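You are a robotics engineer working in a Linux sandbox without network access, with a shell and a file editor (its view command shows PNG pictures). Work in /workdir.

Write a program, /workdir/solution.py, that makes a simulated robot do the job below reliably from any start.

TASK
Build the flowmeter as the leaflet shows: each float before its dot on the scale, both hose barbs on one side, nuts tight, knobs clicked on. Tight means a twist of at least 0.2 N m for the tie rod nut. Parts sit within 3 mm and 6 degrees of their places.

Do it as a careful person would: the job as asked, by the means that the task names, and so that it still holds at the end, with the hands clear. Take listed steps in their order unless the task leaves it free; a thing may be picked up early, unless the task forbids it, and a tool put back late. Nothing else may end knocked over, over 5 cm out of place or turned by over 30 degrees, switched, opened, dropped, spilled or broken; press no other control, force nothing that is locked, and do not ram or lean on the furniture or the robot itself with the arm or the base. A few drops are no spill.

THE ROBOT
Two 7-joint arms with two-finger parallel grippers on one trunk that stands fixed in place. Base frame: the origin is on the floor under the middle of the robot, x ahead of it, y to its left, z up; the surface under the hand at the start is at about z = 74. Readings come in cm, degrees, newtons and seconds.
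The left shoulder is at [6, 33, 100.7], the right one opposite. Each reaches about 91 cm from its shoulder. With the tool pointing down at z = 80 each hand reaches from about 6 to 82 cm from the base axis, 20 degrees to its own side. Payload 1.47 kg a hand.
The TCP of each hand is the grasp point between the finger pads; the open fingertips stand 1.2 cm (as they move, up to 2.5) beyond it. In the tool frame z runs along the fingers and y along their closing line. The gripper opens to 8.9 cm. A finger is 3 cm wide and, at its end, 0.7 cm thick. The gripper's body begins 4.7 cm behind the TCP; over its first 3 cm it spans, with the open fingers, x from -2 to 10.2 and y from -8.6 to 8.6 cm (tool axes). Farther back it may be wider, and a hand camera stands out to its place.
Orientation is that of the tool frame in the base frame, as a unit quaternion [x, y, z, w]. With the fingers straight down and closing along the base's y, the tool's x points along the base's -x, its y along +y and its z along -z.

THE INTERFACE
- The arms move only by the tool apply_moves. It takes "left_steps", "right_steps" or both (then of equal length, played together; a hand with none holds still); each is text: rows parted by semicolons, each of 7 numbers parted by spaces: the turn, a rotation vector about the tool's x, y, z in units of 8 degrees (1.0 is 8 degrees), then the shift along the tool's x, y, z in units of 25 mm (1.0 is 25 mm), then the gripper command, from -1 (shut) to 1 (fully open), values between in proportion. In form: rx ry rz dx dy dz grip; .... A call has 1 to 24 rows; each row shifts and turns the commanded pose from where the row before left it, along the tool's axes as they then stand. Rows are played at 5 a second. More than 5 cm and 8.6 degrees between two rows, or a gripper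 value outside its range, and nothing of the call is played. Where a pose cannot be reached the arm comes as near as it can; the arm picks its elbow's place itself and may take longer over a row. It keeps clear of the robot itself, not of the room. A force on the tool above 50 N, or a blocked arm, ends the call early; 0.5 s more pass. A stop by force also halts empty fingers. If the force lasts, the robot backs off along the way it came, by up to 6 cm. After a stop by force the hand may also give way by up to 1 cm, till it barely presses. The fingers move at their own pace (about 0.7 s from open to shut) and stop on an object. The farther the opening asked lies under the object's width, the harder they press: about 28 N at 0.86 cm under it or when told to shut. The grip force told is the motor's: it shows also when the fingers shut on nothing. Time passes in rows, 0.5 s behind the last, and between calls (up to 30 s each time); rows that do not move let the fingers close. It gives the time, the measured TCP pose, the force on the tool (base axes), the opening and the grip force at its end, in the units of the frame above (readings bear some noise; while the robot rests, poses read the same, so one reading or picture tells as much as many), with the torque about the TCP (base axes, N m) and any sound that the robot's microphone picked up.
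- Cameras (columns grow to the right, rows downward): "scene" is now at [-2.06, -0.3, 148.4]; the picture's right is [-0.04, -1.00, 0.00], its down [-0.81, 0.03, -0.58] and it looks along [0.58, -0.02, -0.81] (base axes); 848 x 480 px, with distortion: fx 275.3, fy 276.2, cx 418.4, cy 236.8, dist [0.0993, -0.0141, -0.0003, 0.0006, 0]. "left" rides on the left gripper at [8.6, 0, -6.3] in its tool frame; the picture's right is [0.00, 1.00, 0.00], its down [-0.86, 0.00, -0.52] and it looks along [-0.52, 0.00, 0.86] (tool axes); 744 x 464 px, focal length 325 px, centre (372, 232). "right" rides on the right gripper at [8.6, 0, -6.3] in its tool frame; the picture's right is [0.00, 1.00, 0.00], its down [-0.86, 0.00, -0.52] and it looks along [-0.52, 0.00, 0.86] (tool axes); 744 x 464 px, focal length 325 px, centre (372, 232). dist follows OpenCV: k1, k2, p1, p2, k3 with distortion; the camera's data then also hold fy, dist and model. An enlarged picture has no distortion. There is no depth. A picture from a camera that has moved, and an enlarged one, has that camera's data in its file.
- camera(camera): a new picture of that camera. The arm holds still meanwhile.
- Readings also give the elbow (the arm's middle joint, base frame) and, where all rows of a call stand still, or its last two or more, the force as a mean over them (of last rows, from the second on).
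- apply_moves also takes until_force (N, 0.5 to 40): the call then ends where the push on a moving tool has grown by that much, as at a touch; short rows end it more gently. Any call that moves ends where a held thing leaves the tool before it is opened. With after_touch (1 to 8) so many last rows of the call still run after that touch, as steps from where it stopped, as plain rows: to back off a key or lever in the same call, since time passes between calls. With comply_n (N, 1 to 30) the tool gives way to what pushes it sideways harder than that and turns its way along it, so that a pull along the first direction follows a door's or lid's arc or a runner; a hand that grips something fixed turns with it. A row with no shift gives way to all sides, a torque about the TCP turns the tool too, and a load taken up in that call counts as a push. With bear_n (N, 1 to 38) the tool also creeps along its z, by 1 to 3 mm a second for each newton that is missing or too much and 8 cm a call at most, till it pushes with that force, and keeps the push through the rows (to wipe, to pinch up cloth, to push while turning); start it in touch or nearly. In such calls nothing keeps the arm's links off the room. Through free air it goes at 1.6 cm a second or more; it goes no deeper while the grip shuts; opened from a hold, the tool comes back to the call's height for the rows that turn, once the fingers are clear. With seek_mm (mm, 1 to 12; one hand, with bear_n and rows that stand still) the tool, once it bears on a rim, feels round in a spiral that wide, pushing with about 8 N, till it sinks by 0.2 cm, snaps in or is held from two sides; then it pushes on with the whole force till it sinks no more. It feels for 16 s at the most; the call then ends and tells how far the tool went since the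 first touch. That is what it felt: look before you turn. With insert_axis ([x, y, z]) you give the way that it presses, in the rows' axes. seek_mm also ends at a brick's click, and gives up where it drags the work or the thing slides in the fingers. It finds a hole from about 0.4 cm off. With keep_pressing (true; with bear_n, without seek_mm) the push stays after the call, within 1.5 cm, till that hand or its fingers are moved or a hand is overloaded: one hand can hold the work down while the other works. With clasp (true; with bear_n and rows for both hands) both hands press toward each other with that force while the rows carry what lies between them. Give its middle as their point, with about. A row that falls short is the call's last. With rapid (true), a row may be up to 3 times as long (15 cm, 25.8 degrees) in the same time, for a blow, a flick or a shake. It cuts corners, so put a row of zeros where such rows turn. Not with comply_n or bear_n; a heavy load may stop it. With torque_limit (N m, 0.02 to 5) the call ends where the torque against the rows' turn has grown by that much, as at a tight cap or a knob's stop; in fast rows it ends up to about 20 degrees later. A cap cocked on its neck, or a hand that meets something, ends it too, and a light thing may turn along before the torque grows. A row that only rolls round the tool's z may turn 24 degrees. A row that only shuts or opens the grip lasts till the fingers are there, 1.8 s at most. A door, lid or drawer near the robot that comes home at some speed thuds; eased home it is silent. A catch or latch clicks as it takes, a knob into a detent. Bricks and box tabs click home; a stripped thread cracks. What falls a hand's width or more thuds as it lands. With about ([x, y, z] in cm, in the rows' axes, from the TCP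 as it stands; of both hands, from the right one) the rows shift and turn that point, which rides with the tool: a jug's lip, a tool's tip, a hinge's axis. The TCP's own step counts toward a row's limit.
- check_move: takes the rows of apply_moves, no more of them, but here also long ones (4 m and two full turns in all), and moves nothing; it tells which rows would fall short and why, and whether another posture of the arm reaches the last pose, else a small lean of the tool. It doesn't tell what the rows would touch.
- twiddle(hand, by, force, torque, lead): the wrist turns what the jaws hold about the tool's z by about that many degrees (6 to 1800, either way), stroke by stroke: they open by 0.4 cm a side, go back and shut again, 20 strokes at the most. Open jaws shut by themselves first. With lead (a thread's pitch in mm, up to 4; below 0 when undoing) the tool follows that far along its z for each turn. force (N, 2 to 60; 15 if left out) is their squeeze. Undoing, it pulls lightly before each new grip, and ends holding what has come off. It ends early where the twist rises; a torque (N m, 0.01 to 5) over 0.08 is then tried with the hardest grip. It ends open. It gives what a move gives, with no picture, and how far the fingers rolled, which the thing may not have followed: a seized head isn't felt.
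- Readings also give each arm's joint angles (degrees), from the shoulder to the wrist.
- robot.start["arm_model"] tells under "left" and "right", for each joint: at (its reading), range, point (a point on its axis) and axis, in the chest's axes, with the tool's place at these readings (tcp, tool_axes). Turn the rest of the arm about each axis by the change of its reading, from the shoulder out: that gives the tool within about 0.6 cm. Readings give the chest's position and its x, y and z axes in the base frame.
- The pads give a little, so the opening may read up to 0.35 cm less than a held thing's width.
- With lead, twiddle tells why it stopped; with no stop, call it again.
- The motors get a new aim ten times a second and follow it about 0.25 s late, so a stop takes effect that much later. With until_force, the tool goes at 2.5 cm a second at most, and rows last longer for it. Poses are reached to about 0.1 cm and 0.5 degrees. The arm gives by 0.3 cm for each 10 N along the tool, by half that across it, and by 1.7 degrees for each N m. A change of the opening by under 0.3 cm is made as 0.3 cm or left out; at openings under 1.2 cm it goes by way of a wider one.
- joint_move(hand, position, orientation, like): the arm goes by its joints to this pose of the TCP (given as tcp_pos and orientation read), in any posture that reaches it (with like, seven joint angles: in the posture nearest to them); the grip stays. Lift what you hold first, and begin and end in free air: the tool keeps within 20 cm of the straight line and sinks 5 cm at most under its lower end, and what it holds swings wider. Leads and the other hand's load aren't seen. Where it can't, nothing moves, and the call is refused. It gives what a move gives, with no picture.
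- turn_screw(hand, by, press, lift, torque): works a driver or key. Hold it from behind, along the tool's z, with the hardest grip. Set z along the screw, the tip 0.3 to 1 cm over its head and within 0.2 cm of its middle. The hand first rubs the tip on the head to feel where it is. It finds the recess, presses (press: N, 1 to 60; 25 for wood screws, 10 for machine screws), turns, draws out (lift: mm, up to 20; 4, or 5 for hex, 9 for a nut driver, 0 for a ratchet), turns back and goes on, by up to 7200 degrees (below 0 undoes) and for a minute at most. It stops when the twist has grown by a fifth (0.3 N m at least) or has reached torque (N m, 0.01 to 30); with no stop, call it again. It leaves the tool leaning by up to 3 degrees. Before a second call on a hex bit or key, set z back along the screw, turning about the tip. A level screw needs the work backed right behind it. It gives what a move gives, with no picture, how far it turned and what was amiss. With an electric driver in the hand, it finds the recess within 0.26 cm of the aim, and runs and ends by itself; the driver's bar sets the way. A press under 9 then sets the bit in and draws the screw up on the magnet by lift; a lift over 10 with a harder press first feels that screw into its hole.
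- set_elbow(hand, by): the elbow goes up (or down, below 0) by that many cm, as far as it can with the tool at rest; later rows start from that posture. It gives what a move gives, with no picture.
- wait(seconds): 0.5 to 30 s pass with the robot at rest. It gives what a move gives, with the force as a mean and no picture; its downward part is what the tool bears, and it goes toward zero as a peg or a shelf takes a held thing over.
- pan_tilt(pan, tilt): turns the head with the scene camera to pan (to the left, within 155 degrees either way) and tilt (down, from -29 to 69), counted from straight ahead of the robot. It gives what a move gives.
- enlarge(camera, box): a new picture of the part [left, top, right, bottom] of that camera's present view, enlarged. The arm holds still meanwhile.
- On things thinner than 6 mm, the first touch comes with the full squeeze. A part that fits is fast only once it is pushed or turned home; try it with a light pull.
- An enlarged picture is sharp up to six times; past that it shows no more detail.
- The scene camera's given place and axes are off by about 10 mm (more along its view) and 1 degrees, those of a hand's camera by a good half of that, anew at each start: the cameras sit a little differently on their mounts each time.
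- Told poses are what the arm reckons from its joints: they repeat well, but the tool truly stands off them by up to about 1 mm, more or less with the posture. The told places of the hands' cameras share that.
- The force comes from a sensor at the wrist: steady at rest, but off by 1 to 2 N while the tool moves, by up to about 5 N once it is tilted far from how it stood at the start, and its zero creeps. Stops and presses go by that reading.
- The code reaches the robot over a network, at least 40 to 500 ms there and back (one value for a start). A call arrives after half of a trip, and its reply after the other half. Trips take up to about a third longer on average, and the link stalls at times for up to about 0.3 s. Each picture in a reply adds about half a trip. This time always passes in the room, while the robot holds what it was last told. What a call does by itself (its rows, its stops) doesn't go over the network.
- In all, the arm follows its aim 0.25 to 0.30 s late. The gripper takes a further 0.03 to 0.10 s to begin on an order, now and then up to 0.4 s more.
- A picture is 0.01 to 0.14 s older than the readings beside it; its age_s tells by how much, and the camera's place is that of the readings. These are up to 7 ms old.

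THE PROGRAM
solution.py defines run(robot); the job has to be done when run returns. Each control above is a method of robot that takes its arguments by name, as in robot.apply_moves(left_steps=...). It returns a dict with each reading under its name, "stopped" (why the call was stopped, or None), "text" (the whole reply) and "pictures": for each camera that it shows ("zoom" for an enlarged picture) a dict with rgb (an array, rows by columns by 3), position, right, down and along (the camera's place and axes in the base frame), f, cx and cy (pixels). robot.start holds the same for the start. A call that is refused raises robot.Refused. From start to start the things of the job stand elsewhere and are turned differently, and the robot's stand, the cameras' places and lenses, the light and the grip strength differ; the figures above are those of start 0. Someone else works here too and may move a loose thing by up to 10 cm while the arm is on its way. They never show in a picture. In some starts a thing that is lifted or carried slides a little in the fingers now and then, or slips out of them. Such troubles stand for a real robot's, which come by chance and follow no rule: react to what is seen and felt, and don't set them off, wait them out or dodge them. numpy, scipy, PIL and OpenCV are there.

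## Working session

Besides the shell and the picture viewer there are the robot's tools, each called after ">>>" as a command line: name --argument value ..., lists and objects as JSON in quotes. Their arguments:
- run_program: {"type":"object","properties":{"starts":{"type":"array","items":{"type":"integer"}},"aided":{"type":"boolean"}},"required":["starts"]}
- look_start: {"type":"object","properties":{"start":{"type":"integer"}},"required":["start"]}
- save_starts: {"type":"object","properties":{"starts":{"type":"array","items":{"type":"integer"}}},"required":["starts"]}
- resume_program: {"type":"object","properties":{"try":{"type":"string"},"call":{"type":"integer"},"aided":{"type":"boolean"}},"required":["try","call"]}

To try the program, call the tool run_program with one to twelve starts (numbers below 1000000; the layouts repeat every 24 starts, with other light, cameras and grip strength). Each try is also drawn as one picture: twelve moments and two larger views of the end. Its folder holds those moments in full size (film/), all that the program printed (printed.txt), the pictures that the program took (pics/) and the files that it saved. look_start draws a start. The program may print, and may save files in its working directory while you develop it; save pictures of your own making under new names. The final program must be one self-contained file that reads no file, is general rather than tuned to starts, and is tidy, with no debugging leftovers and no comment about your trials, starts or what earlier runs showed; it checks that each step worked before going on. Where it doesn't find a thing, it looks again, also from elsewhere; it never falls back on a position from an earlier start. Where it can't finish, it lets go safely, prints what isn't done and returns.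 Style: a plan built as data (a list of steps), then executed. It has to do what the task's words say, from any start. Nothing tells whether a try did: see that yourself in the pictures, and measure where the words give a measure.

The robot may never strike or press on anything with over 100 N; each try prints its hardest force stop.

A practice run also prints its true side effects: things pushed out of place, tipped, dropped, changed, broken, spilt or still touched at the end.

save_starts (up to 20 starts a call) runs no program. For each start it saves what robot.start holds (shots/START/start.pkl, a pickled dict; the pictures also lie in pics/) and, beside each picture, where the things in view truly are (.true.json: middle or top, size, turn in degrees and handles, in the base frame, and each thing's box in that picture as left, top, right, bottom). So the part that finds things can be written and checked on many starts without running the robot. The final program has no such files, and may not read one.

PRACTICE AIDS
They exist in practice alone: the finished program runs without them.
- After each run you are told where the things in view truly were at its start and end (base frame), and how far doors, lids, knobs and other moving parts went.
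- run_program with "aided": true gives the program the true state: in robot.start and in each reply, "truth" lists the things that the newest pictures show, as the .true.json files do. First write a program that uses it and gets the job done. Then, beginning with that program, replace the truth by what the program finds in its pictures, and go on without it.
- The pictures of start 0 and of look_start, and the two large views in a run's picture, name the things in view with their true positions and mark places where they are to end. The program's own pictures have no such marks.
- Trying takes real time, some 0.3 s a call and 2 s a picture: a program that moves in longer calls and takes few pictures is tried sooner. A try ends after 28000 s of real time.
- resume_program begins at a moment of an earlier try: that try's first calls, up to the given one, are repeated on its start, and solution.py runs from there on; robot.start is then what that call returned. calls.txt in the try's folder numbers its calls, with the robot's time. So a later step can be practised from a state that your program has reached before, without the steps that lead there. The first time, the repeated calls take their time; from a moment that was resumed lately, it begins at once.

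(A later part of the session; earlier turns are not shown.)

```bash
cd /workdir; cat src/06*
```

```text
# ---------------------------------------------------------------- planning

SPINS = np.array([turn(Z, angle) for angle in range(0, 360, 15)])
LOOK_HEIGHT, ROD_LOOK_HEIGHT = 4.5, 7.0
SIDESTEPS = np.vstack([[0, 0]] + [circle(radius, 0, 100)[0][:, :2] for radius in (3, 6, 10, 15)])
DRAGS = circle(2.8, 0, 100)[0]
PAD_EDGE = np.vstack([grid(spaced(-1.57, 1.57, 0.3), [0], [0]), grid((-1.57, 1.57), [0], spaced(-3, 0, 0.3))])


@dataclass
class Goal:
    """A part is to be let go in one of these poses. It comes from above. The other fields are as for a Seat."""
    poses: np.ndarray
    level: float = TABLE
    rim: float = np.inf
    lean: float = 65.0
    firm: bool = True
    push: float = 3.0
    entry: float = 0.4  # how far it goes down after it meets what takes it
    slack: float = 1.0  # how much higher it may come to rest
    seat: Seat = None

    @property
    def hover(self):
        return self.entry + 2.2


@dataclass
class Transfer:
    """One hand takes a thing at the pose pick, carries it in the pose hold, and lets it go at the pose place."""
    cost: float
    arm: "Arm"
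    thing: Thing
    hold: np.ndarray
    pick: np.ndarray
    place: np.ndarray
    goal: Goal


@dataclass
class Course:
    """A tow of the base: the rod's x, the bearing and the length. Things in the way must first leave the ground."""
    rod: float
    bearing: float
    length: float
    arm: "Arm"
    grip: np.ndarray
    in_the_way: list
    ground: np.ndarray


def spun(kind, pose):
    """The poses that are the same to a part and leave the fingers' closing line level."""
    poses = pose @ SPINS if kind.round else pose[None]
    return poses[np.abs(poses[:, 2, 1]) < max(0.2, np.abs(poses[:, 2, 1]).min() + 0.01)]


def seat_goal(seat, base):
    entry = seat.mouth - seat.place[2] - seat.drop
    return Goal(spun(seat.kind, base @ shift(*seat.place) @ shift(z=seat.drop)), base[2, 3] + seat.level, seat.rim,
                seat.lean, seat.firm, seat.push, entry, np.clip(0.45 * entry, 0.3, 0.45), seat)


def lean_of(poses):
    return np.degrees(np.arccos(np.clip(-poses[..., 2, 2], -1, 1)))


def alike(poses, pose, angle):
    """Which of the poses are near that pose and turned from it by less than the angle."""
    return ((np.linalg.norm(poses[:, :3, 3] - pose[:3, 3], axis=1) < 9)
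            & (np.linalg.norm(rotation_vector(inverse(pose) @ poses), axis=1) < angle))


class Space:
    """The room that things, the table and the robot's shoulders leave to an arm."""

    def __init__(self, bench, arms, without=()):
        self.bench, self.things = bench, bench.cloud(without)
        column = cylinder(10, 62, 108).surface(2.5)
        self.cloud = np.vstack([self.things] + [column + arm.chain.shoulder * (1, 1, 0) for arm in arms])

    def gap(self, shape, pose, above=-np.inf, within=3.0):
        """How near a shape comes to anything that is higher than above."""
        points = self.cloud[(np.linalg.norm(self.cloud - carry(pose, shape.middle), axis=1) < shape.radius + within)
                            & (self.cloud[:, 2] > above)]
        points = (points - pose[:3, 3]) @ pose[:3, :3]
        points = points[np.all((points > shape.low - within) & (points < shape.high + within), axis=1)]
        to_table = carry(pose, shape.corners)[:, 2].min() - TABLE if above < TABLE - 1 else within
        return min(shape.distance(points).min(initial=within), to_table)

    def arm_gap(self, chain, posture):
        """How near the forearm and the wrist come to things or to the table."""
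        joints = chain.forward(posture[None])[1][0]
        centres = joints[4] + spaced(0, 1, 0.34)[:, None] * (joints[3] - joints[4])
        to_things = np.linalg.norm(self.things[::5, None] - centres, axis=2).min(initial=20)
        return min(to_things, centres[:, 2].min() - TABLE) - 6.5

    def at_work(self, pose, opening):
        """The hand's least gap where it comes straight down to work. The fingers may come close to what is below."""
        tips = carry(pose, fingers(opening).corners)[:, 2].min()
        return min(self.gap(fingers(opening), pose, above=tips - 0.05), self.gap(BODY, pose) - 0.6)

    def under_way(self, pose, opening, load):
        """The least gap of the hand and of what it holds."""
        shapes = [(fingers(opening), pose), (BODY, pose)] + ([(load.kind.shape, pose @ load.pose)] if load else [])
        return min(self.gap(shape, at) for shape, at in shapes)

    def floors(self, thing, point):
        """The heights of a thing's own foot, and of the top of what is low beside a point of it."""
        beside = (np.linalg.norm((self.things - point)[:, :2], axis=1) < 3) & (self.things[:, 2] < point[2] + 0.8)
        foot = carry(thing.pose, thing.kind.shape.cloud)[:, 2].min()
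        return np.unique(np.round([max(TABLE, foot), self.things[beside, 2].max(initial=TABLE)], 1))

    def sight(self, eye, focus):
        """A cost for things near a line of sight, and for a line that is nearly level."""
        ray, offsets = unit(eye - focus), self.things - focus
        along = offsets @ ray
        amid = (along > 2.2) & (along < np.linalg.norm(eye - focus))
        miss = np.linalg.norm(offsets[amid] - along[amid, None] * ray, axis=1).min(initial=2.0)
        return (2 - miss) ** 2 + (max(0, angle_between(ray, Z) - 65) / 12) ** 2


@dataclass
class Site:
    """Where a hand is to work: its opening, from how much higher it looks first, at what, and an easy lean."""
    opening: float
    raised: float
    focus: np.ndarray
    easy_lean: float
    least_gap: float = 0.05

    @classmethod
    def of_thing(cls, thing):
        return cls(thing.kind.release, LOOK_HEIGHT, carry(thing.pose, np.mean(thing.kind.zone) * Z), 35)

    @classmethod
    def of_goal(cls, goal, kind):
        return cls(kind.release, goal.hover, goal.poses[0, :3, 3] + goal.entry * Z, 22)

    def rate(self, arm, poses, shunned):
        """Postures for these poses of the hand, and their costs. Poses near shunned ones cost more."""
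        postures, costs = np.zeros((len(poses), 7)), np.full(len(poses), np.inf)
        near = np.linalg.norm(carry(poses, [-WRIST * Z])[:, 0] - arm.chain.shoulder, axis=1) < FULL_STRETCH + 8
        if near.any():
            above, high = arm.chain.solve(shift(z=self.raised) @ poses[near])
            postures[near], low = arm.chain.solve(poses[near], above)
            costs[near] = (low + high) / 2
        costs += (lean_of(poses) / self.easy_lean) ** 2 + 0.15 * (lean_of(poses) > 3) + 25 * np.abs(poses[:, 2, 1])
        costs += 0.002 * np.abs(postures[:, 6] - arm.posture[6]) + 0.6 * ~alike(poses, arm.aim, 5)
        return postures, costs + 2.0 * sum(alike(poses, pose, 35) for pose in shunned)

    def cheapest(self, space, arm, poses, postures, costs, bound):
        """The best of these poses once the hand's room and view are counted, as (cost, pose)."""
        best = (bound, None)
        for index in np.argsort(costs):
            if costs[index] >= best[0]:
                break
            gap, eye = space.at_work(poses[index], self.opening), (poses[index] @ MOUNT)[:3, 3] + self.raised * Z
            if gap < self.least_gap:
                continue
            cost = costs[index] + 2.5 * max(0, 1.2 - gap) ** 2 + space.sight(eye, self.focus)
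            if cost < best[0] and space.arm_gap(arm.chain, postures[index]) > 1.5:
                best = (cost, poses[index])
        return best


def best_hold(kind, pitch, limits):
    """The hold with that pitch that gets the most of a part between the pads, and that length.

    Each limit (the part's pose, level, rim) keeps the pads above that level within rim of the part's axis.
    """
    pitched = turn(Y, 180 + pitch)
    tips = grid(spaced(-1.6, 1.6, 0.08), [0], spaced(kind.zone[0] - 0.8, kind.zone[1] + 0.6, 0.05))
    edges = tips[:, None] + carry(pitched, PAD_EDGE)
    free = np.ones(len(tips), bool)
    for pose, level, rim in limits:
        free &= ((edges @ pose[2, :3] + pose[2, 3] > level + 0.17) | (np.abs(edges[..., 0]) > rim)).all(1)
    axis = (grid([0], [0], spaced(*kind.zone, 0.05)) - tips[:, None]) @ pitched[:3, :3]
    covered = (np.abs(axis[..., 0]) < 1.35) & (axis[..., 2] < -0.1) & (axis[..., 2] > -3.6)
    lengths = 0.05 * covered.sum(1) * free
    middles = (axis * covered[..., None]).sum(1) / np.maximum(covered.sum(1), 1)[:, None]
    best = np.argmax(np.minimum(lengths, 1) + 0.3 * lengths - 0.2 * np.abs(middles[:, 0]) + 0.05 * middles[:, 2])
    return inverse(frame(tips[best]) @ pitched @ shift(z=-fingertip(kind.width))), lengths[best]


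def grips(thing, goal, floor=TABLE):
    """The ways to hold a thing for a goal, each as (cost, hold, the hand's poses at the start, those at the goal)."""
    kind, starts = thing.kind, spun(thing.kind, thing.pose)
    if kind in PLATES:
        starts = np.array([thing.pose @ turn(X, roll) for roll in (0, -4.5, 4.5)])
    for flip, pitch in grid((0,) if kind.round else (0, 180), np.arange(-180, 180, 7.5)):
        facing = turn(Z, flip) @ turn(Y, 180 + pitch)
        begin, end = starts[lean_of(starts @ facing) < 65], goal.poses[lean_of(goal.poses @ facing) < goal.lean]
        if not len(begin) or not len(end):
            continue
        hold, length = best_hold(kind, pitch, [(begin[0] @ turn(Z, flip), floor, np.inf),
                                               (end[0] @ turn(Z, flip), goal.level, goal.rim)])
        for offset in kind.offsets if length > 0.28 else ():
            held = hold @ turn(Z, flip) @ shift(-offset)
            if BODY.distance(carry(held, kind.shape.cloud)).min() > 0.5:
                cost = 2 * max(0, 1 - length) + 0.1 * abs(offset)
                yield cost, held, begin @ inverse(held), end @ inverse(held)


def plan_route(space, arm, goal, opening):
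    """Legs, each a list of poses, that take the hand from where it is to the goal: up, across and down."""
    def gap(pose):
        return space.under_way(pose, opening, arm.load)

    def climb(pose, posture, height):
        """A pose at that height that is reached in a straight line, and its posture."""
        rise, need = max(0.0, height - pose[2, 3]), np.clip(gap(pose) - 0.35, 0.05, 1.2) if gap(pose) > 0.1 else -np.inf
        vias = np.array([shift(*offset, rise) @ pose for offset in SIDESTEPS])
        postures, strain = arm.chain.solve(vias, posture)
        for index in np.argsort(strain + np.linalg.norm(SIDESTEPS, axis=1) / 2)[:min(12, np.isfinite(strain).sum())]:
            shares = spaced(0, 1, 1.5 / (apart(pose, vias[index])[0] + 1e-3))[1:]
            if gap(vias[index]) > 2 and all(gap(between(pose, vias[index], share)) > need for share in shares):
                return vias[index], postures[index]
        return None

    end, strain = arm.chain.solve(goal)
    if np.isinf(strain[0]):
        raise Setback("a pose is out of reach")
    lowest = max(goal[2, 3], arm.aim[2, 3]) if arm.load else TABLE + ROD_TOP + 5
    for height in lowest + np.array([0, 2, 4, 6, 8, 11, 14, 17, 21, 26]):
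        up, down = climb(arm.aim, arm.posture, height), climb(goal, end[0], height)
        if not up or not down:
            continue
        postures = up[1] + spaced(0, 1, 3 / (np.abs(down[1] - up[1]).max() + 1))[1:, None] * (down[1] - up[1])
        across = list(arm.chain.forward(postures)[0])[:-1]
        if all(gap(pose) > 2 for pose in across) and all(space.arm_gap(arm.chain, q) > 2 for q in postures[::3]):
            return [[up[0]], across + [down[0]], [goal]]
    raise Setback("there is no free way for the hand")


def cheapest_way(spots, tolls, start, end):
    """A smooth line over some of the spots from start to end, along which the tolls add up to the least."""
    tree = cKDTree(spots)
    links = tree.sparse_distance_matrix(tree, 4.6 * CELL, output_type="coo_matrix")
    links.data *= tolls[links.row] + tolls[links.col]
    first, last = tree.query([start, end])[1]
    way, onward = [first], dijkstra(links, indices=last, return_predecessors=True)[1]
    while onward[way[-1]] >= 0:
        way.append(onward[way[-1]])
    corners = np.vstack([start, spots[way[1:-1]], end])
    marks = np.append(0, np.cumsum(np.linalg.norm(np.diff(corners, axis=0), axis=1)))
    line = np.column_stack([np.interp(np.linspace(0, marks[-1], 100), marks, values) for values in corners.T])
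    padded = np.pad(line, ((99, 99), (0, 0)), "reflect", reflect_type="odd")
    return gaussian_filter1d(padded, 150 / marks[-1], axis=0)[99:-99]


def low_route(space, arm, goal):
    """Legs that carry a load low and over bare table, where it takes least harm if it slips. None if there are none."""
    chain, start, end = arm.chain, arm.aim[:3, 3] * (1, 1, 0), goal[:3, 3] * (1, 1, 0)
    final, strain = chain.solve(goal)
    if np.isinf(strain[0]) or np.linalg.norm(end - start) < 4:
        return None
    postures = np.linspace(arm.posture, final[0], 200)
    swing = chain.forward(postures)[0]
    load = carry(arm.load.pose, arm.load.kind.shape.cloud)
    points = np.vstack([load, fingers(arm.load.kind.width).cloud, BODY.cloud])

    def distances(spots):
        return np.linalg.norm(spots - start, axis=1), np.linalg.norm(spots - end, axis=1)

    def hand_over(spots):
        """For each spot: the hand's pose over it, at height zero, and a posture that is near that."""
        gone, left = distances(spots)
        stage = np.round(199 * np.clip((gone / (gone + left) - 0.12) / 0.68, 0, 1)).astype(int)
        poses = swing[stage]
        veer = heading_of(spots - chain.shoulder) - heading_of(poses[:, :3, 3] - chain.shoulder)
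        veer = wrap(veer) * np.minimum(np.minimum(stage, 199 - stage) / 50, 1)
        poses[:, :3, 3] = 0
        return flats(spots, veer) @ poses, postures[stage]

    spots = GROUND.reshape(*GROUND_SHAPE, 3)[::2, ::2].reshape(-1, 3) * (1, 1, 0)
    spots = spots[sum(distances(spots)) < np.linalg.norm(end - start) + 45]
    poses, wide = hand_over(spots)[0], Relief(space.cloud, 2.5)
    poses[:, 2, 3] = wide.lift(poses, points[np.unique(np.round(points / 2.5), axis=0, return_index=True)[1]])
    wrists = carry(poses, [-WRIST * Z])[:, 0] - chain.shoulder
    tolls = (1 + 0.4 * (poses[:, 2, 3] - poses[:, 2, 3].min()) + 6 * (wide.at(spots) > TABLE + 0.5)
             + (np.maximum(14 - space.bench.inland(spots), 0) / 4) ** 2
             + (np.maximum(np.linalg.norm(wrists, axis=1) - FULL_STRETCH + 7, 0) / 1.5) ** 2
             + (np.maximum(28 - np.linalg.norm(wrists[:, :2], axis=1), 0) / 2) ** 2)
    line = cheapest_way(spots, tolls, start, end)
    poses, seeds = hand_over(line)
    heights = Relief(space.cloud, 1.25).lift(poses, points) + 1.5
    heights[[0, -1]] = np.maximum(heights[[0, -1]], (arm.aim[2, 3], goal[2, 3]))
    ramps = 2 * np.linalg.norm(line[1] - line[0]) * np.abs(np.arange(len(line))[:, None] - np.arange(len(line)))
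    poses[:, 2, 3] = (heights - ramps).max(1)
    postures, strain = chain.solve(poses, seeds)
    if np.isinf(strain).any() or np.abs(np.diff(postures, axis=0)).max() > 20 or any(
            space.arm_gap(chain, posture) < 1.5 for posture in postures[::6]):
        return None
    return [[poses[0]], list(poses[1:]), [goal]]


def tow(rod, bearing, length):
    """How the base moves when the rod at x = rod is drawn along a straight way: the rest follows like a trailer."""
    lag = np.degrees(2 * np.arctan(np.tan(np.radians(bearing / 2)) * np.exp(-length / 16.5)))
    return flat(rod, 0, 0, bearing) @ shift(length * np.sign(rod)) @ turn(Z, -lag) @ shift(-rod)


TOW_LENGTHS = np.arange(2, 21, 2)
TOWS = grid(RODS, range(-105, 106, 15), TOW_LENGTHS)
TOW_MOTIONS = np.array([tow(*row) for row in TOWS])
FOOTPRINT = Box((-11, 11), (-5, 5), (-1, 1))


class Planner:
    """Chooses hands, holds and poses. It avoids hand poses near the shunned ones, which have led to setbacks."""

    def __init__(self, bench, arms):
        self.bench, self.arms, self.shunned = bench, arms, []

    def space(self, *without):
        return Space(self.bench, self.arms, without)

    def nearest_arm(self, point):
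        return min(self.arms, key=lambda arm: np.linalg.norm(arm.chain.shoulder - point))

    def transfer(self, thing, goal, bound=25.0):
        """The best way for one hand to bring a thing to a goal, or None."""
        space, start, end = self.space(thing), Site.of_thing(thing), Site.of_goal(goal, thing.kind)
        floors = space.floors(thing, start.focus) if thing.fallen else [TABLE]
        ways, best, options = [way for floor in floors for way in grips(thing, goal, floor)], None, []
        if not ways:
            return None
        for arm in self.arms:
            rated = []
            for site, column in ((start, 2), (end, 3)):
                poses = np.concatenate([way[column] for way in ways])
                cuts = np.cumsum([len(way[column]) for way in ways])[:-1]
                rated.append(zip(*(np.split(values, cuts) for values in (poses, *site.rate(arm, poses, self.shunned)))))
            options += [(way[0] + 0.4 * arm.parked, arm, way[1], *ends) for way, *ends in zip(ways, *rated)]
        options.sort(key=lambda option: option[0] + option[3][2].min() + option[4][2].min())
        for cost, arm, hold, picks, places in options:
            if cost + picks[2].min() + places[2].min() >= bound:
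                break
            placing, place = end.cheapest(space, arm, *places, bound - cost - picks[2].min())
            if place is not None:
                picking, pick = start.cheapest(space, arm, *picks, bound - cost - placing)
                if pick is not None:
                    bound = cost + placing + picking
                    best = Transfer(bound, arm, thing, hold, pick, place, goal)
        return best

    def placing(self, arm, goal):
        """The best pose in which a hand lets go of its load at a goal, or None."""
        poses, site = goal.poses @ inverse(arm.load.pose), replace(Site.of_goal(goal, arm.load.kind), least_gap=-0.25)
        poses = poses[lean_of(poses) < goal.lean + 10]
        if len(poses):
            return site.cheapest(self.space(), arm, poses, *site.rate(arm, poses, self.shunned), np.inf)[1]
        return None

    def lookout(self, arm, point, suits=None):
        """A pose of the hand for a close look at a point. suits tells which directions from it to the eye will do."""
        poses = np.concatenate([frame(point + height * Z) @ SPINS @ turn(Y, 180 + pitch) @ shift(z=-2.5)
                                for pitch, height in grid((-30, -15, 0, 15, 30), (2.5, 6))])
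        if suits:
            poses = poses[suits(unit((poses @ MOUNT)[:, :3, 3] - point))]
        site = Site(arm.opening, 0.0, point, 35, 0.8)
        _, pose = site.cheapest(self.space(), arm, poses, *site.rate(arm, poses, self.shunned + [arm.aim]), np.inf)
        if pose is None:
            raise Setback("there is no room for a close look")
        return pose

    def dragging(self, thing):
        """How shut fingertips on a thing may drag it away from what hems it in: the arm, its pose and the way."""
        space, cloud = self.space(thing), carry(thing.pose, thing.kind.shape.cloud)
        beside = cKDTree(space.things[space.things[:, 2] > cloud[:, 2].min() + 0.2])
        way = max(DRAGS, key=lambda way: min(8, self.bench.inland(thing.middle + way)) / 4
                  + sum(np.minimum(beside.query(cloud + share * way)[0], 3).mean() for share in (0.3, 1)))
        amid = np.linalg.norm((cloud - thing.middle)[:, :2], axis=1) < thing.kind.shape.high[0] + 0.1
        top = np.append(thing.middle[:2], cloud[amid, 2].max())
        poses = np.concatenate([frame(top + ahead * unit(way)) @ SPINS @ turn(Y, 180 + pitch) @ shift(z=-fingertip(0))
                                for ahead, pitch in grid((0, 0.4, 0.9), (0, 15, -15, 30, -30))])
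        site, options = Site(0.0, LOOK_HEIGHT, top, 15), []
        for arm in self.arms:
            postures, costs = site.rate(arm, poses, self.shunned)
            costs += site.rate(arm, frame(way) @ poses, ())[1] + 2 * np.abs(poses[:, :3, 1] @ unit(way))
            options.append((*site.cheapest(space, arm, poses, postures, costs, 30.0), arm))
        _, pose, arm = min(options, key=lambda option: option[0])
        if pose is None:
            raise Setback(f"there is no way to get at the {thing.kind.name}")
        return arm, pose, way

    # -- halts on the table

    def halts(self, thing, stance, arms, keep_out=np.zeros((0, 3)), drop=0.0):
        """Goals on bare parts of the table where a thing may be put down, the handiest for these arms first."""
        bench, shape = self.bench, thing.kind.shape
        spots = GROUND[bench.bare & (bench.inland(GROUND) > 3)][::5]
        headings = range(0, 360 if stance == 90 or not thing.kind.round else 1, 30)
        poses = np.array([resting(thing.kind, stance, 0, 0, heading) for heading in headings])
        length = (shape.high - shape.middle) * (Z if thing.kind.round else X)
        spine = carry(poses, shape.middle + np.outer(spaced(-1, 1, 3 / length.sum()), length)) + spots[:, None, None]
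        taken = cKDTree(np.vstack([bench.cloud([thing])[::3], keep_out])[:, :2])
        room = np.minimum(taken.query(spine[..., :2])[0] - shape.high[1], bench.inland(spine) - 2).min(-1)
        costs = 0.3 * np.maximum(0, 8 - room.max(1)) ** 1.5 + 0.02 * np.linalg.norm(spots - thing.middle, axis=1)
        for arm in arms:
            costs += ((np.linalg.norm((spots - arm.chain.shoulder)[:, :2], axis=1) - 50) / 12) ** 2
        costs[room.max(1) < 2] = np.inf
        for _ in range(8):
            if np.isfinite(costs).any():
                best = np.argmin(costs)
                costs[np.linalg.norm(spots - spots[best], axis=1) < 6] = np.inf
                roomy = shift(*spots[best, :2], drop) @ poses[room[best] >= np.clip(room[best].max() - 1, 2, 4)]
                yield Goal(np.concatenate([spun(thing.kind, pose) for pose in roomy]), firm=not drop)

    def detour(self, thing, goal):
        """A transfer on the table after which a part can be brought to its goal, or None."""
        now, was = stance_of(thing.pose), thing.pose
        arms = [self.nearest_arm(point) for point in (thing.middle, goal.poses[0, :3, 3])]
        if thing.kind in PLATES:
            return None
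        for stance in {0: [0], 90: [90, 0], 180: [90, 180]}[now]:
            drop = 0.7 * (stance != now and thing.kind in SMALL)
            for halt in self.halts(thing, stance, arms, drop=drop):
                options, groups = [], min(6, len(halt.poses)) if stance == 90 or not thing.kind.round else 1
                for poses in np.array_split(halt.poses, groups):
                    if first := self.transfer(thing, replace(halt, poses=poses)):
                        thing.pose = shift(z=-drop) @ first.place @ first.hold
                        second = self.transfer(thing, goal)
                        thing.pose = was
                        if second or now == 180:
                            options.append((first.cost + (second.cost if second else 25), first))
                if options:
                    return min(options, key=lambda option: option[0])[1]
        return None

    def clearing(self, thing, toward, keep_out):
        """A transfer that takes a thing off the ground that is to be kept free, or None."""
        arms = [self.nearest_arm(point) for point in (thing.middle, toward)]
        transfers = (self.transfer(thing, halt) for halt in self.halts(thing, stance_of(thing.pose), arms, keep_out))
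        return next(filter(None, transfers), None)

    # -- drawing the base within reach

    def remoteness(self, poses):
        """For poses of the base: a cost for its rods, columns and slots being far from the arms that serve them."""
        def beyond(points, reach, source=None):
            away = [np.linalg.norm((carry(poses, points) - arm.chain.shoulder)[..., :2], axis=-1)
                    for arm in ([self.nearest_arm(source.middle)] if source else self.arms)]
            return (np.maximum(np.min(away, axis=0) - reach, 0) ** 2).sum(-1)

        return (beyond(grid(RODS, [0], [0]), 61.5) + beyond(grid(COLUMNS, [0], [0]), 72, self.bench.one(RACK))
                + beyond(grid([0], (-SLOT, SLOT), [0]), 64, self.bench.one(STAND)))

    def tow_series(self, base):
        """Series of one or two rows of TOWS that are worth their effort, the best first, with the things they sweep."""
        others = [thing for thing in self.bench.things if thing is not base and not thing.on]
        outlines = [1.5 * np.unique(np.round(carry(thing.pose, thing.kind.shape.cloud) * (1, 1, 0) / 1.5), axis=0)
                    for thing in others]
        points, firsts = np.vstack(outlines) + TABLE * Z, np.cumsum([0] + [len(outline) for outline in outlines[:-1]])
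        tolls = np.array([5 if thing.kind.colour else 12 if thing.kind is BLOCK else 1e4 for thing in others])

        def gaps(poses):
            return np.minimum.reduceat(FOOTPRINT.distance(carry(inverse(poses), points)), firsts, axis=-1)

        def onward(pose, swept):
            """For each tow from a pose: where the base ends, the things swept by then, and the cost of both."""
            poses = pose @ TOW_MOTIONS
            over_the_rim = self.bench.inland(carry(poses, FOOTPRINT.surface(30))).min(1) < 1.5
            hits = np.column_stack([gaps(poses) < margins, over_the_rim]).reshape(-1, len(TOW_LENGTHS), len(others) + 1)
            hits = np.logical_or.accumulate(hits, axis=1).reshape(len(poses), -1)
            swept = swept | hits[:, :-1]
            return poses, swept, self.remoteness(poses) + swept @ tolls + 1e4 * hits[:, -1]

        margins = np.minimum([10 if thing.kind is LEAFLET else 2.5 for thing in others], gaps(base.pose) - 0.5)
        series, efforts, worth = [], 3 + 0.1 * TOWS[:, 2], self.remoteness(base.pose) - 3
        for first, (pose, swept, cost) in enumerate(zip(*onward(base.pose, False))):
            if swept @ tolls + efforts[first] < worth and cost < 1e4:
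                _, both, costs = onward(pose, swept)
                second = np.argmin(costs + efforts)
                series += [(cost + efforts[first], [first], swept),
                           (costs[second] + efforts[first] + efforts[second], [first, second], both[second])]
        return [(TOWS[rows], [thing for thing, hit in zip(others, swept) if hit])
                for cost, rows, swept in sorted(series, key=lambda entry: entry[0]) if cost < worth]

    def course(self, base):
        """The next tow that brings the base nearer, or None if there is no need or no way."""
        space = self.space()
        for tows, swept in self.tow_series(base)[:20]:
            rod = Thing(ROD, base.pose @ shift(tows[0, 0]))
            way = carry(base.pose @ tow(*tows[0]), tows[0, 0] * X) - rod.pose[:3, 3]
            poses = np.concatenate([begin for _, _, begin, _ in grips(rod, Goal(spun(ROD, rod.pose), lean=50))])
            site, options = replace(Site.of_thing(rod), raised=ROD_LOOK_HEIGHT), []
            for arm in self.arms:
                postures, costs = site.rate(arm, poses, self.shunned)
                costs += site.rate(arm, shift(*way) @ poses, ())[1]
                options.append((*site.cheapest(space, arm, poses, postures, costs, 30.0), arm))
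            _, grip, arm = min(options, key=lambda option: option[0])
            if grip is not None:
                passed = [base.pose]
                for x, bearing, length in tows:
                    passed += [passed[-1] @ tow(x, bearing, part) for part in spaced(0, length, 2)]
                ground = carry(np.array(passed), FOOTPRINT.surface(2.0) * (1.1, 1.2, 0)).reshape(-1, 3)
                return Course(*tows[0], arm, grip, swept, ground)
        return None
```

```bash
cd /workdir; cat src/07* src/08*
```

```text
# ---------------------------------------------------------------- the arms

class Link:
    """The robot's controls, its latest readings and the sounds that it has heard."""

    def __init__(self, robot):
        self.robot, self.readings, self.sounds = robot, dict(robot.start), ""

    def call(self, control, **arguments):
        try:
            reply = getattr(self.robot, control)(**arguments)
        except self.robot.Refused as refusal:
            raise Setback(f"{control} was refused: {refusal}") from refusal
        self.readings.update(reply)
        self.sounds += str(reply.get("heard", ""))
        return reply

    def clicked(self):
        return "snap" in self.sounds or "click" in self.sounds


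class Arm:
    """One arm with its gripper and camera."""

    def __init__(self, link, side):
        self.link, self.side = link, side
        start = link.readings
        self.chain = Chain(start["arm_model"][side],
                           frame(start["chest position"], np.transpose(start["chest axes"])))
        self.mount, self.table, self.lens = MOUNT, None, None
        self.aim, self.opening = self.pose, FULL_OPENING  # what it was last told
        self.load = None   # the thing in the fingers, posed in the tool frame
        self.tries = 0     # how often the load has been taken to a seat
        self.perch = None  # the height from which the hand went down to work
        self.parked = False

    def read(self, name):
        return np.array(self.link.readings[f"{self.side}_{name}"], float)

    @property
    def pose(self):
        return frame(self.read("tcp_pos"), Rotation.from_quat(self.read("orientation")).as_matrix())

    @property
    def posture(self):
        return self.read("joint angles")

    @property
    def width(self):
        return float(self.read("width"))

    def holds(self, kind):
        """Whether the fingers have stopped on a thing of that kind's width."""
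        return kind.width - min(0.35, kind.width / 2) < self.width < kind.width + 0.25

    def play(self, targets, **options):
        """Moves by one row to each target. Tells why it was stopped, if it was."""
        for first in range(0, len(targets), 24):
            rows = []
            for target in targets[first:first + 24]:
                change, self.aim = inverse(self.aim) @ target, target
                row = *rotation_vector(change) / 8, *change[:3, 3] / 2.5, 2 * self.opening / FULL_OPENING - 1
                rows.append(" ".join(f"{number:.6f}" for number in row))
            try:
                stopped = self.link.call("apply_moves", **{f"{self.side}_steps": ";".join(rows)}, **options)["stopped"]
            except Setback:
                self.aim = self.pose
                raise
            if stopped:
                self.aim = self.pose
                return stopped
        return None

    def rows_along(self, poses, step):
        """Evenly spaced targets from the present aim through the poses."""
        poses = [self.aim, *poses]
        marks = np.cumsum([0] + [max(np.divide(apart(a, b), (step, 8))) + 1e-9 for a, b in zip(poses, poses[1:])])
        places = np.interp(spaced(0, marks[-1], 1)[1:], marks, np.arange(len(poses)))
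        return [between(poses[k], poses[k + 1], place - k)
                for place, k in zip(places, np.minimum(places.astype(int), len(poses) - 2))]

    def follow(self, *legs, step=4.5):
        """Moves through free air along legs of poses, with a short halt at each corner."""
        start, targets = self.aim, []
        for leg in legs:
            if len(leg) > 1 or max(np.divide(apart(self.aim, leg[0]), (0.05, 0.3))) > 1:
                targets += [self.aim] * bool(targets) + self.rows_along(leg, step)
                self.aim = targets[-1]
        self.aim = start
        stopped = self.play(targets)
        distance, angle = apart(self.aim, self.pose)
        self.aim = self.pose
        if stopped or distance > 0.7 or angle > 3:
            raise Setback(f"the {self.side} hand did not arrive: {stopped or 'it fell short'}")

    def rise(self, height):
        self.follow([shift(z=height) @ self.aim], step=0.6)

    def back_off(self):
        """Lifts the hand straight up to where it came down from."""
        perch, self.perch = self.perch, None
        if perch and perch > self.aim[2, 3]:
            self.rise(perch - self.aim[2, 3])

    def settle(self, goal, point):
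        """Goes to a pose, and trims what is left of the error at a point that rides with the tool."""
        self.follow([goal], step=1.5)
        for _ in range(3):
            error = carry(goal, point) - carry(self.pose, point)
            if np.linalg.norm(error[:2]) < 0.055:
                break
            self.play([shift(*error[:2]) @ self.aim])

    def feel(self, goal, force, step):
        """Moves until the push on the tool has grown by that force. Tells whether it did."""
        return bool(self.play(self.rows_along([goal], step), until_force=force))

    def grip(self, opening):
        self.opening = opening
        self.play([self.aim])

    def raise_elbow(self):
        """Brings the elbow back up if it has wandered to a side."""
        if abs(self.posture[2]) > 30:
            self.link.call("set_elbow", hand=self.side, by=25)
            self.aim = self.pose

    def camera_at(self, pose):
        return Camera(pose @ self.mount, *self.lens)

    def snap(self, point=None, span=None):
        """A picture: the whole of the camera's view, or enlarged to show span cm around a point."""
        if point is None:
            picture = Picture(self.link.call("camera", camera=self.side)["pictures"][self.side], self.table)
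            self.table, self.lens = picture.table, (picture.f, picture.centre, picture.size)
            return picture
        camera = self.camera_at(self.pose)
        half = camera.size * np.clip(span * camera.scale(point) / camera.size[1], 1 / 6, 1) / 2
        middle = np.clip(camera.project(point), half, camera.size - half)
        box = [int(round(edge)) for edge in (*(middle - half), *(middle + half))]
        return Picture(self.link.call("enlarge", camera=self.side, box=box)["pictures"]["zoom"], self.table)

    def look(self, point=None, span=None):
        """A new view, with the fingers in its way."""
        picture = self.snap(point, span)
        return View(picture, self.pose @ self.mount, [(fingers(round(self.width, 2)), self.pose)])

    def held(self):
        """The load as a list of (shape, pose) pairs."""
        return [(self.load.kind.shape, self.pose @ self.load.pose)] if self.load else []

    def calibrate(self):
        """Finds how the camera sits on the hand from the look of the fingers. Gives a wide view, taken first."""
        wide, pose, width = self.snap(), self.pose, self.width
        self.mount, _ = calibrate([(wide, width)])
        for opening in (3.5, 2.5, 4.5):
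            self.grip(opening)
            close = self.snap(carry(self.pose, 1.2 * Z), 5.5)
            self.mount, support = calibrate([(wide, width), (close, self.width)])
            if support > 0.6:
                return View(wide, pose @ self.mount, [(fingers(width), pose)])
        self.mount = MOUNT
        raise Setback(f"the {self.side} camera does not show the fingers clearly")


# ---------------------------------------------------------------- moving about, and looking for things

STOCK = {BASE: 1, LEAFLET: 1, CUP: 3, TUBE: 3, STOP: 3, GUARD: 1, SCALE: 1, BLOCK: 1, NUT: 2, KNOB: 3,
         **{kind: 1 for kind in FLOATS}}
HIGH = TABLE + 32


class Cell:
    """The two arms at the bench. One of them works while the other is parked."""

    def __init__(self, robot):
        self.link = Link(robot)
        self.arms = [Arm(self.link, side) for side in ("left", "right")]
        self.bench = Bench()
        self.planner = Planner(self.bench, self.arms)
        self.ahead = robot.start["head pan, tilt"][0]
        self.watch = None  # where the latest work was done

    def carriers(self):
        return [arm for arm in self.arms if arm.load]

    def travel(self, arm, goal, opening=None):
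        """Takes a hand to a pose by a free way, once the other one is parked. An empty one gets that opening."""
        for other in self.arms:
            if other is not arm:
                self.park(other)
        arm.parked, arm.perch = False, None
        self.move_over(arm, goal, arm.opening if arm.load or opening is None else opening)
        arm.perch = goal[2, 3]

    def move_over(self, arm, goal, opening):
        space = self.planner.space()
        distance, angle = apart(arm.aim, goal)
        widest = arm.load.kind.width if arm.load else max(opening, arm.opening)
        if distance < 2.5 and angle < 9 and space.under_way(goal, widest, arm.load) > 0.3:
            arm.opening = opening
            arm.follow([goal], step=1.5)
            return
        arm.raise_elbow()
        legs = arm.load and low_route(space, arm, goal) or plan_route(space, arm, goal, widest)
        log("route", len(legs[1]), [round(leg[-1][2, 3] - TABLE, 1) for leg in legs]) if arm.load else None  # DEV
        arm.opening = opening
        arm.follow(*legs, step=2.0 if arm.load else 4.5)

    def park(self, arm):
        if not arm.parked:
            bearing = self.ahead + 80 * np.sign(arm.chain.shoulder[1])
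            spot = flat(*arm.chain.shoulder[:2], HIGH, bearing) @ shift(42) @ turn(X, 180)
            self.move_over(arm, spot, arm.opening)
            arm.parked = True

    def viewpoints(self, arm):
        """Poses over the table from which the hand's camera looks down."""
        poses = np.array([flat(*arm.chain.shoulder[:2], height, bearing) @ shift(reach) @ turn(Y, -lean) @ turn(X, 180)
                          for bearing, reach, lean, height in grid(range(-120, 121, 15), (28, 40, 52, 64), (10, 40),
                                                                   [HIGH])])
        poses = poses[self.bench.inland(poses[:, :3, 3] + 22 * unit(poses[:, :3, 0] * (1, 1, 0))) > 0]
        return poses[arm.chain.solve(poses)[1] < 1.5] if len(poses) else poses

    def survey(self, done, near=None, views=(), limit=7):
        """Looks at the table from one place after another, most of all near a point, until done(views) holds."""
        views, cells = list(views), GROUND.reshape(*GROUND_SHAPE, 3)[::4, ::4].reshape(-1, 3)
        for count in range(limit + 1):
            if views:
                self.bench.update(views)
            if (result := done(views)) or count == limit:
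                return result
            reach = np.min([np.linalg.norm((cells - arm.chain.shoulder)[:, :2], axis=1) for arm in self.arms], axis=0)
            worth = (reach < 88) * np.clip(1 + self.bench.inland(cells) / 12, 0, 1)
            if near is not None:
                worth *= 0.01 + np.exp(-0.5 * (np.linalg.norm((cells - near)[:, :2], axis=1) / 12) ** 2)
            for view in views:
                seen = view.lookup(view.colours, cells) * (view.scale(cells) > 5)
                worth *= np.select([seen == TAN, seen > 0], [0.05, 0.5], 1)
            options = []
            for arm in self.carriers() or self.arms:
                clear = ~arm.camera_at(np.eye(4)).silhouette([(fingers(1.5), np.eye(4))], 10)
                for pose in self.viewpoints(arm):
                    camera = arm.camera_at(pose)
                    gain = worth @ (camera.lookup(clear, cells) * np.clip(camera.scale(cells) - 5, 0, 3))
                    fresh = all(np.linalg.norm(camera.eye - view.eye) > 9 for view in views)
                    options.append((gain * fresh * (1 - 0.2 * arm.parked), arm, pose))
            _, arm, pose = max(options, key=lambda option: option[0], default=(0, None, None))
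            if arm is None:
                raise Setback("the table is not in sight")
            self.travel(arm, pose, 1.5)
            views.append(arm.look().behind(arm.held()))

    def look_at(self, arm, point, suits=None):
        """A wide view from near a point, and from another side than the earlier ones."""
        self.planner.shunned.append(self.planner.lookout(arm, point, suits))
        self.travel(arm, self.planner.shunned[-1], 2.5)
        return arm.look()

    def study(self, kind, point):
        """Measures a fallen round part near a point from two sides. Gives it, or None if it is not there."""
        arm, span = self.planner.nearest_arm(point), 7 if kind.colour else 24
        first = self.look_at(arm, point)
        seen = [other for other in self.bench.suspects(first, kind) if np.linalg.norm(other - point) < 6]
        if not seen:
            return None
        point = min(seen, key=lambda other: np.linalg.norm(other - point))
        close = arm.look(point, span)
        second = self.look_at(arm, point, lambda ways: angle_between(ways, first.eye - point) > 30)
        point = crossing([first, second], kind.beacon[0], self.bench.decoys(kind), point + CUBE)
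        if point is None:
            return None
        others = placed(thing for thing in self.bench.near(point) if thing.on or not thing.kind.colour)
        found = fit_fallen([view.behind(others) for view in (close, arm.look(point, span))], kind, point)
        log("study", kind.name, found, carry(found.pose, kind.shape.middle), round(angle_between(found.pose[:3, 2], Z)), told(self, kind))  # DEV
        return self.bench.add_fallen(kind, found.pose) if found.support > 0.5 else None

    def search(self, kind, limit=7):
        """Looks for one more thing of a kind, first where the latest work was done. Gives it, or None."""
        known, tried, near = self.bench.loose(kind), [], self.watch
        among_things = kind.round and near is not None and not self.carriers()

        def found(views):
            loose = self.bench.loose(kind)
            if len(loose) > len(known):
                return next(thing for thing in loose if thing not in known)
            points = self.bench.suspects(views[-1], kind) if among_things and views else []
            points = [point for point in points if all(np.linalg.norm(point - other) > 2.5 for other in tried)]
            for point in sorted(points, key=lambda point: np.linalg.norm((point - near)[:2]))[:2]:
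                tried.append(point)
                with suppress(Setback):
                    if thing := self.study(kind, point):
                        return thing
            return None

        views = []
        if among_things:
            with suppress(Setback):
                views.append(self.look_at(self.planner.nearest_arm(near), np.append(near[:2], TABLE + 14)))
        return self.survey(found, near, views, limit)

    def accounted_for(self, kind):
        """Whether all things of a kind are known: loose, in a hand or built in."""
        others = [thing for thing in self.bench.things if thing.seat] + [arm.load for arm in self.carriers()]
        return len(self.bench.loose(kind)) + sum(thing.kind is kind for thing in others) >= STOCK[kind]

    def need(self, kind):
        """The loose things of a kind, searched for if none is known."""
        if not self.bench.loose(kind) and not self.search(kind):
            raise Setback(f"no {kind.name} is to be found")
        return self.bench.loose(kind)

    def refit(self, thing, views, doubt=FLAT_DOUBT, pivot=None):
        """Measures a large thing anew in close views. If they do not show it there, it counts as lost."""
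        others = [other for other in self.bench.near(thing.middle) if thing not in (other, other.on)]
        found = fit([view.behind(placed(others)) for view in views], self.bench.whole(thing), thing.pose, doubt,
                    (0, 0, 0.15, 0.25, 0.25, 0), pivot, tries=2)
        log("refit", thing.kind.name, found, inverse(thing.pose) @ found.pose)  # DEV
        if found.support < 0.45 or found.tested < 100:
            thing.lost = True
            raise Setback(f"the {thing.kind.name} is not where it was")
        self.bench.move(thing, found.pose)

    def neighbours(self, thing):
        """What a thing stands on and what else stands there, as (shape, pose) pairs."""
        return placed(other for other in self.bench.things if other is not thing and thing.on in (other, other.on))

    def inspect(self, arm, thing):
        """Measures a thing from above before it is taken. Gives it as it is now known."""
        kind = thing.kind
        if kind.colour and not thing.on and not thing.fallen:
            return self.identify(arm, thing)
        wide = arm.look()
        if thing.on or not kind.round:
            self.refit(thing.on or thing, [wide])
        if kind.round:
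            others, top = self.neighbours(thing), carry(thing.pose, kind.zone[1] * Z)
            found = fit([wide.behind(others), arm.look(top, 6).behind(others)], kind.shape, thing.pose,
                        (0.5, 0.5, 0, 0, 0, 0), (0, 0, 0.05, 1.5, 1.5, 2 * thing.fallen), frame(thing.middle))
            log("inspect", kind.name, found, inverse(thing.pose) @ found.pose)  # DEV
            if found.support < 0.35:
                self.bench.things.remove(thing)
                raise Setback(f"the {kind.name} is not where it was")
            thing.pose = found.pose
        return thing

    def identify(self, arm, thing):
        """Tells which small part on the bare table is under the hand, and how it rests."""
        view, middle = arm.look(thing.middle, 11), thing.middle
        seen = [(other, hull) for other, hull in self.bench.note_small(view)
                if other.kind.colour == thing.kind.colour and np.linalg.norm(other.middle - middle) < 4]
        if seen:
            other, hull = min(seen, key=lambda pair: np.linalg.norm(pair[0].middle - middle))
            kind, found = examine(view, other, hull)
            log("examine", kind and kind.name, found, found and found.pose, told(self, thing.kind))  # DEV
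            if found and found.support > 0.55:
                other.kind, other.pose = kind, found.pose
                return other
        self.bench.things = [other for other in self.bench.things if other.on or not other.kind.colour
                             or np.linalg.norm(other.middle - middle) > 1.6]
        if fallen := self.study(thing.kind, middle):
            return fallen
        raise Setback(f"the {thing.kind.name} is not where it was")
```

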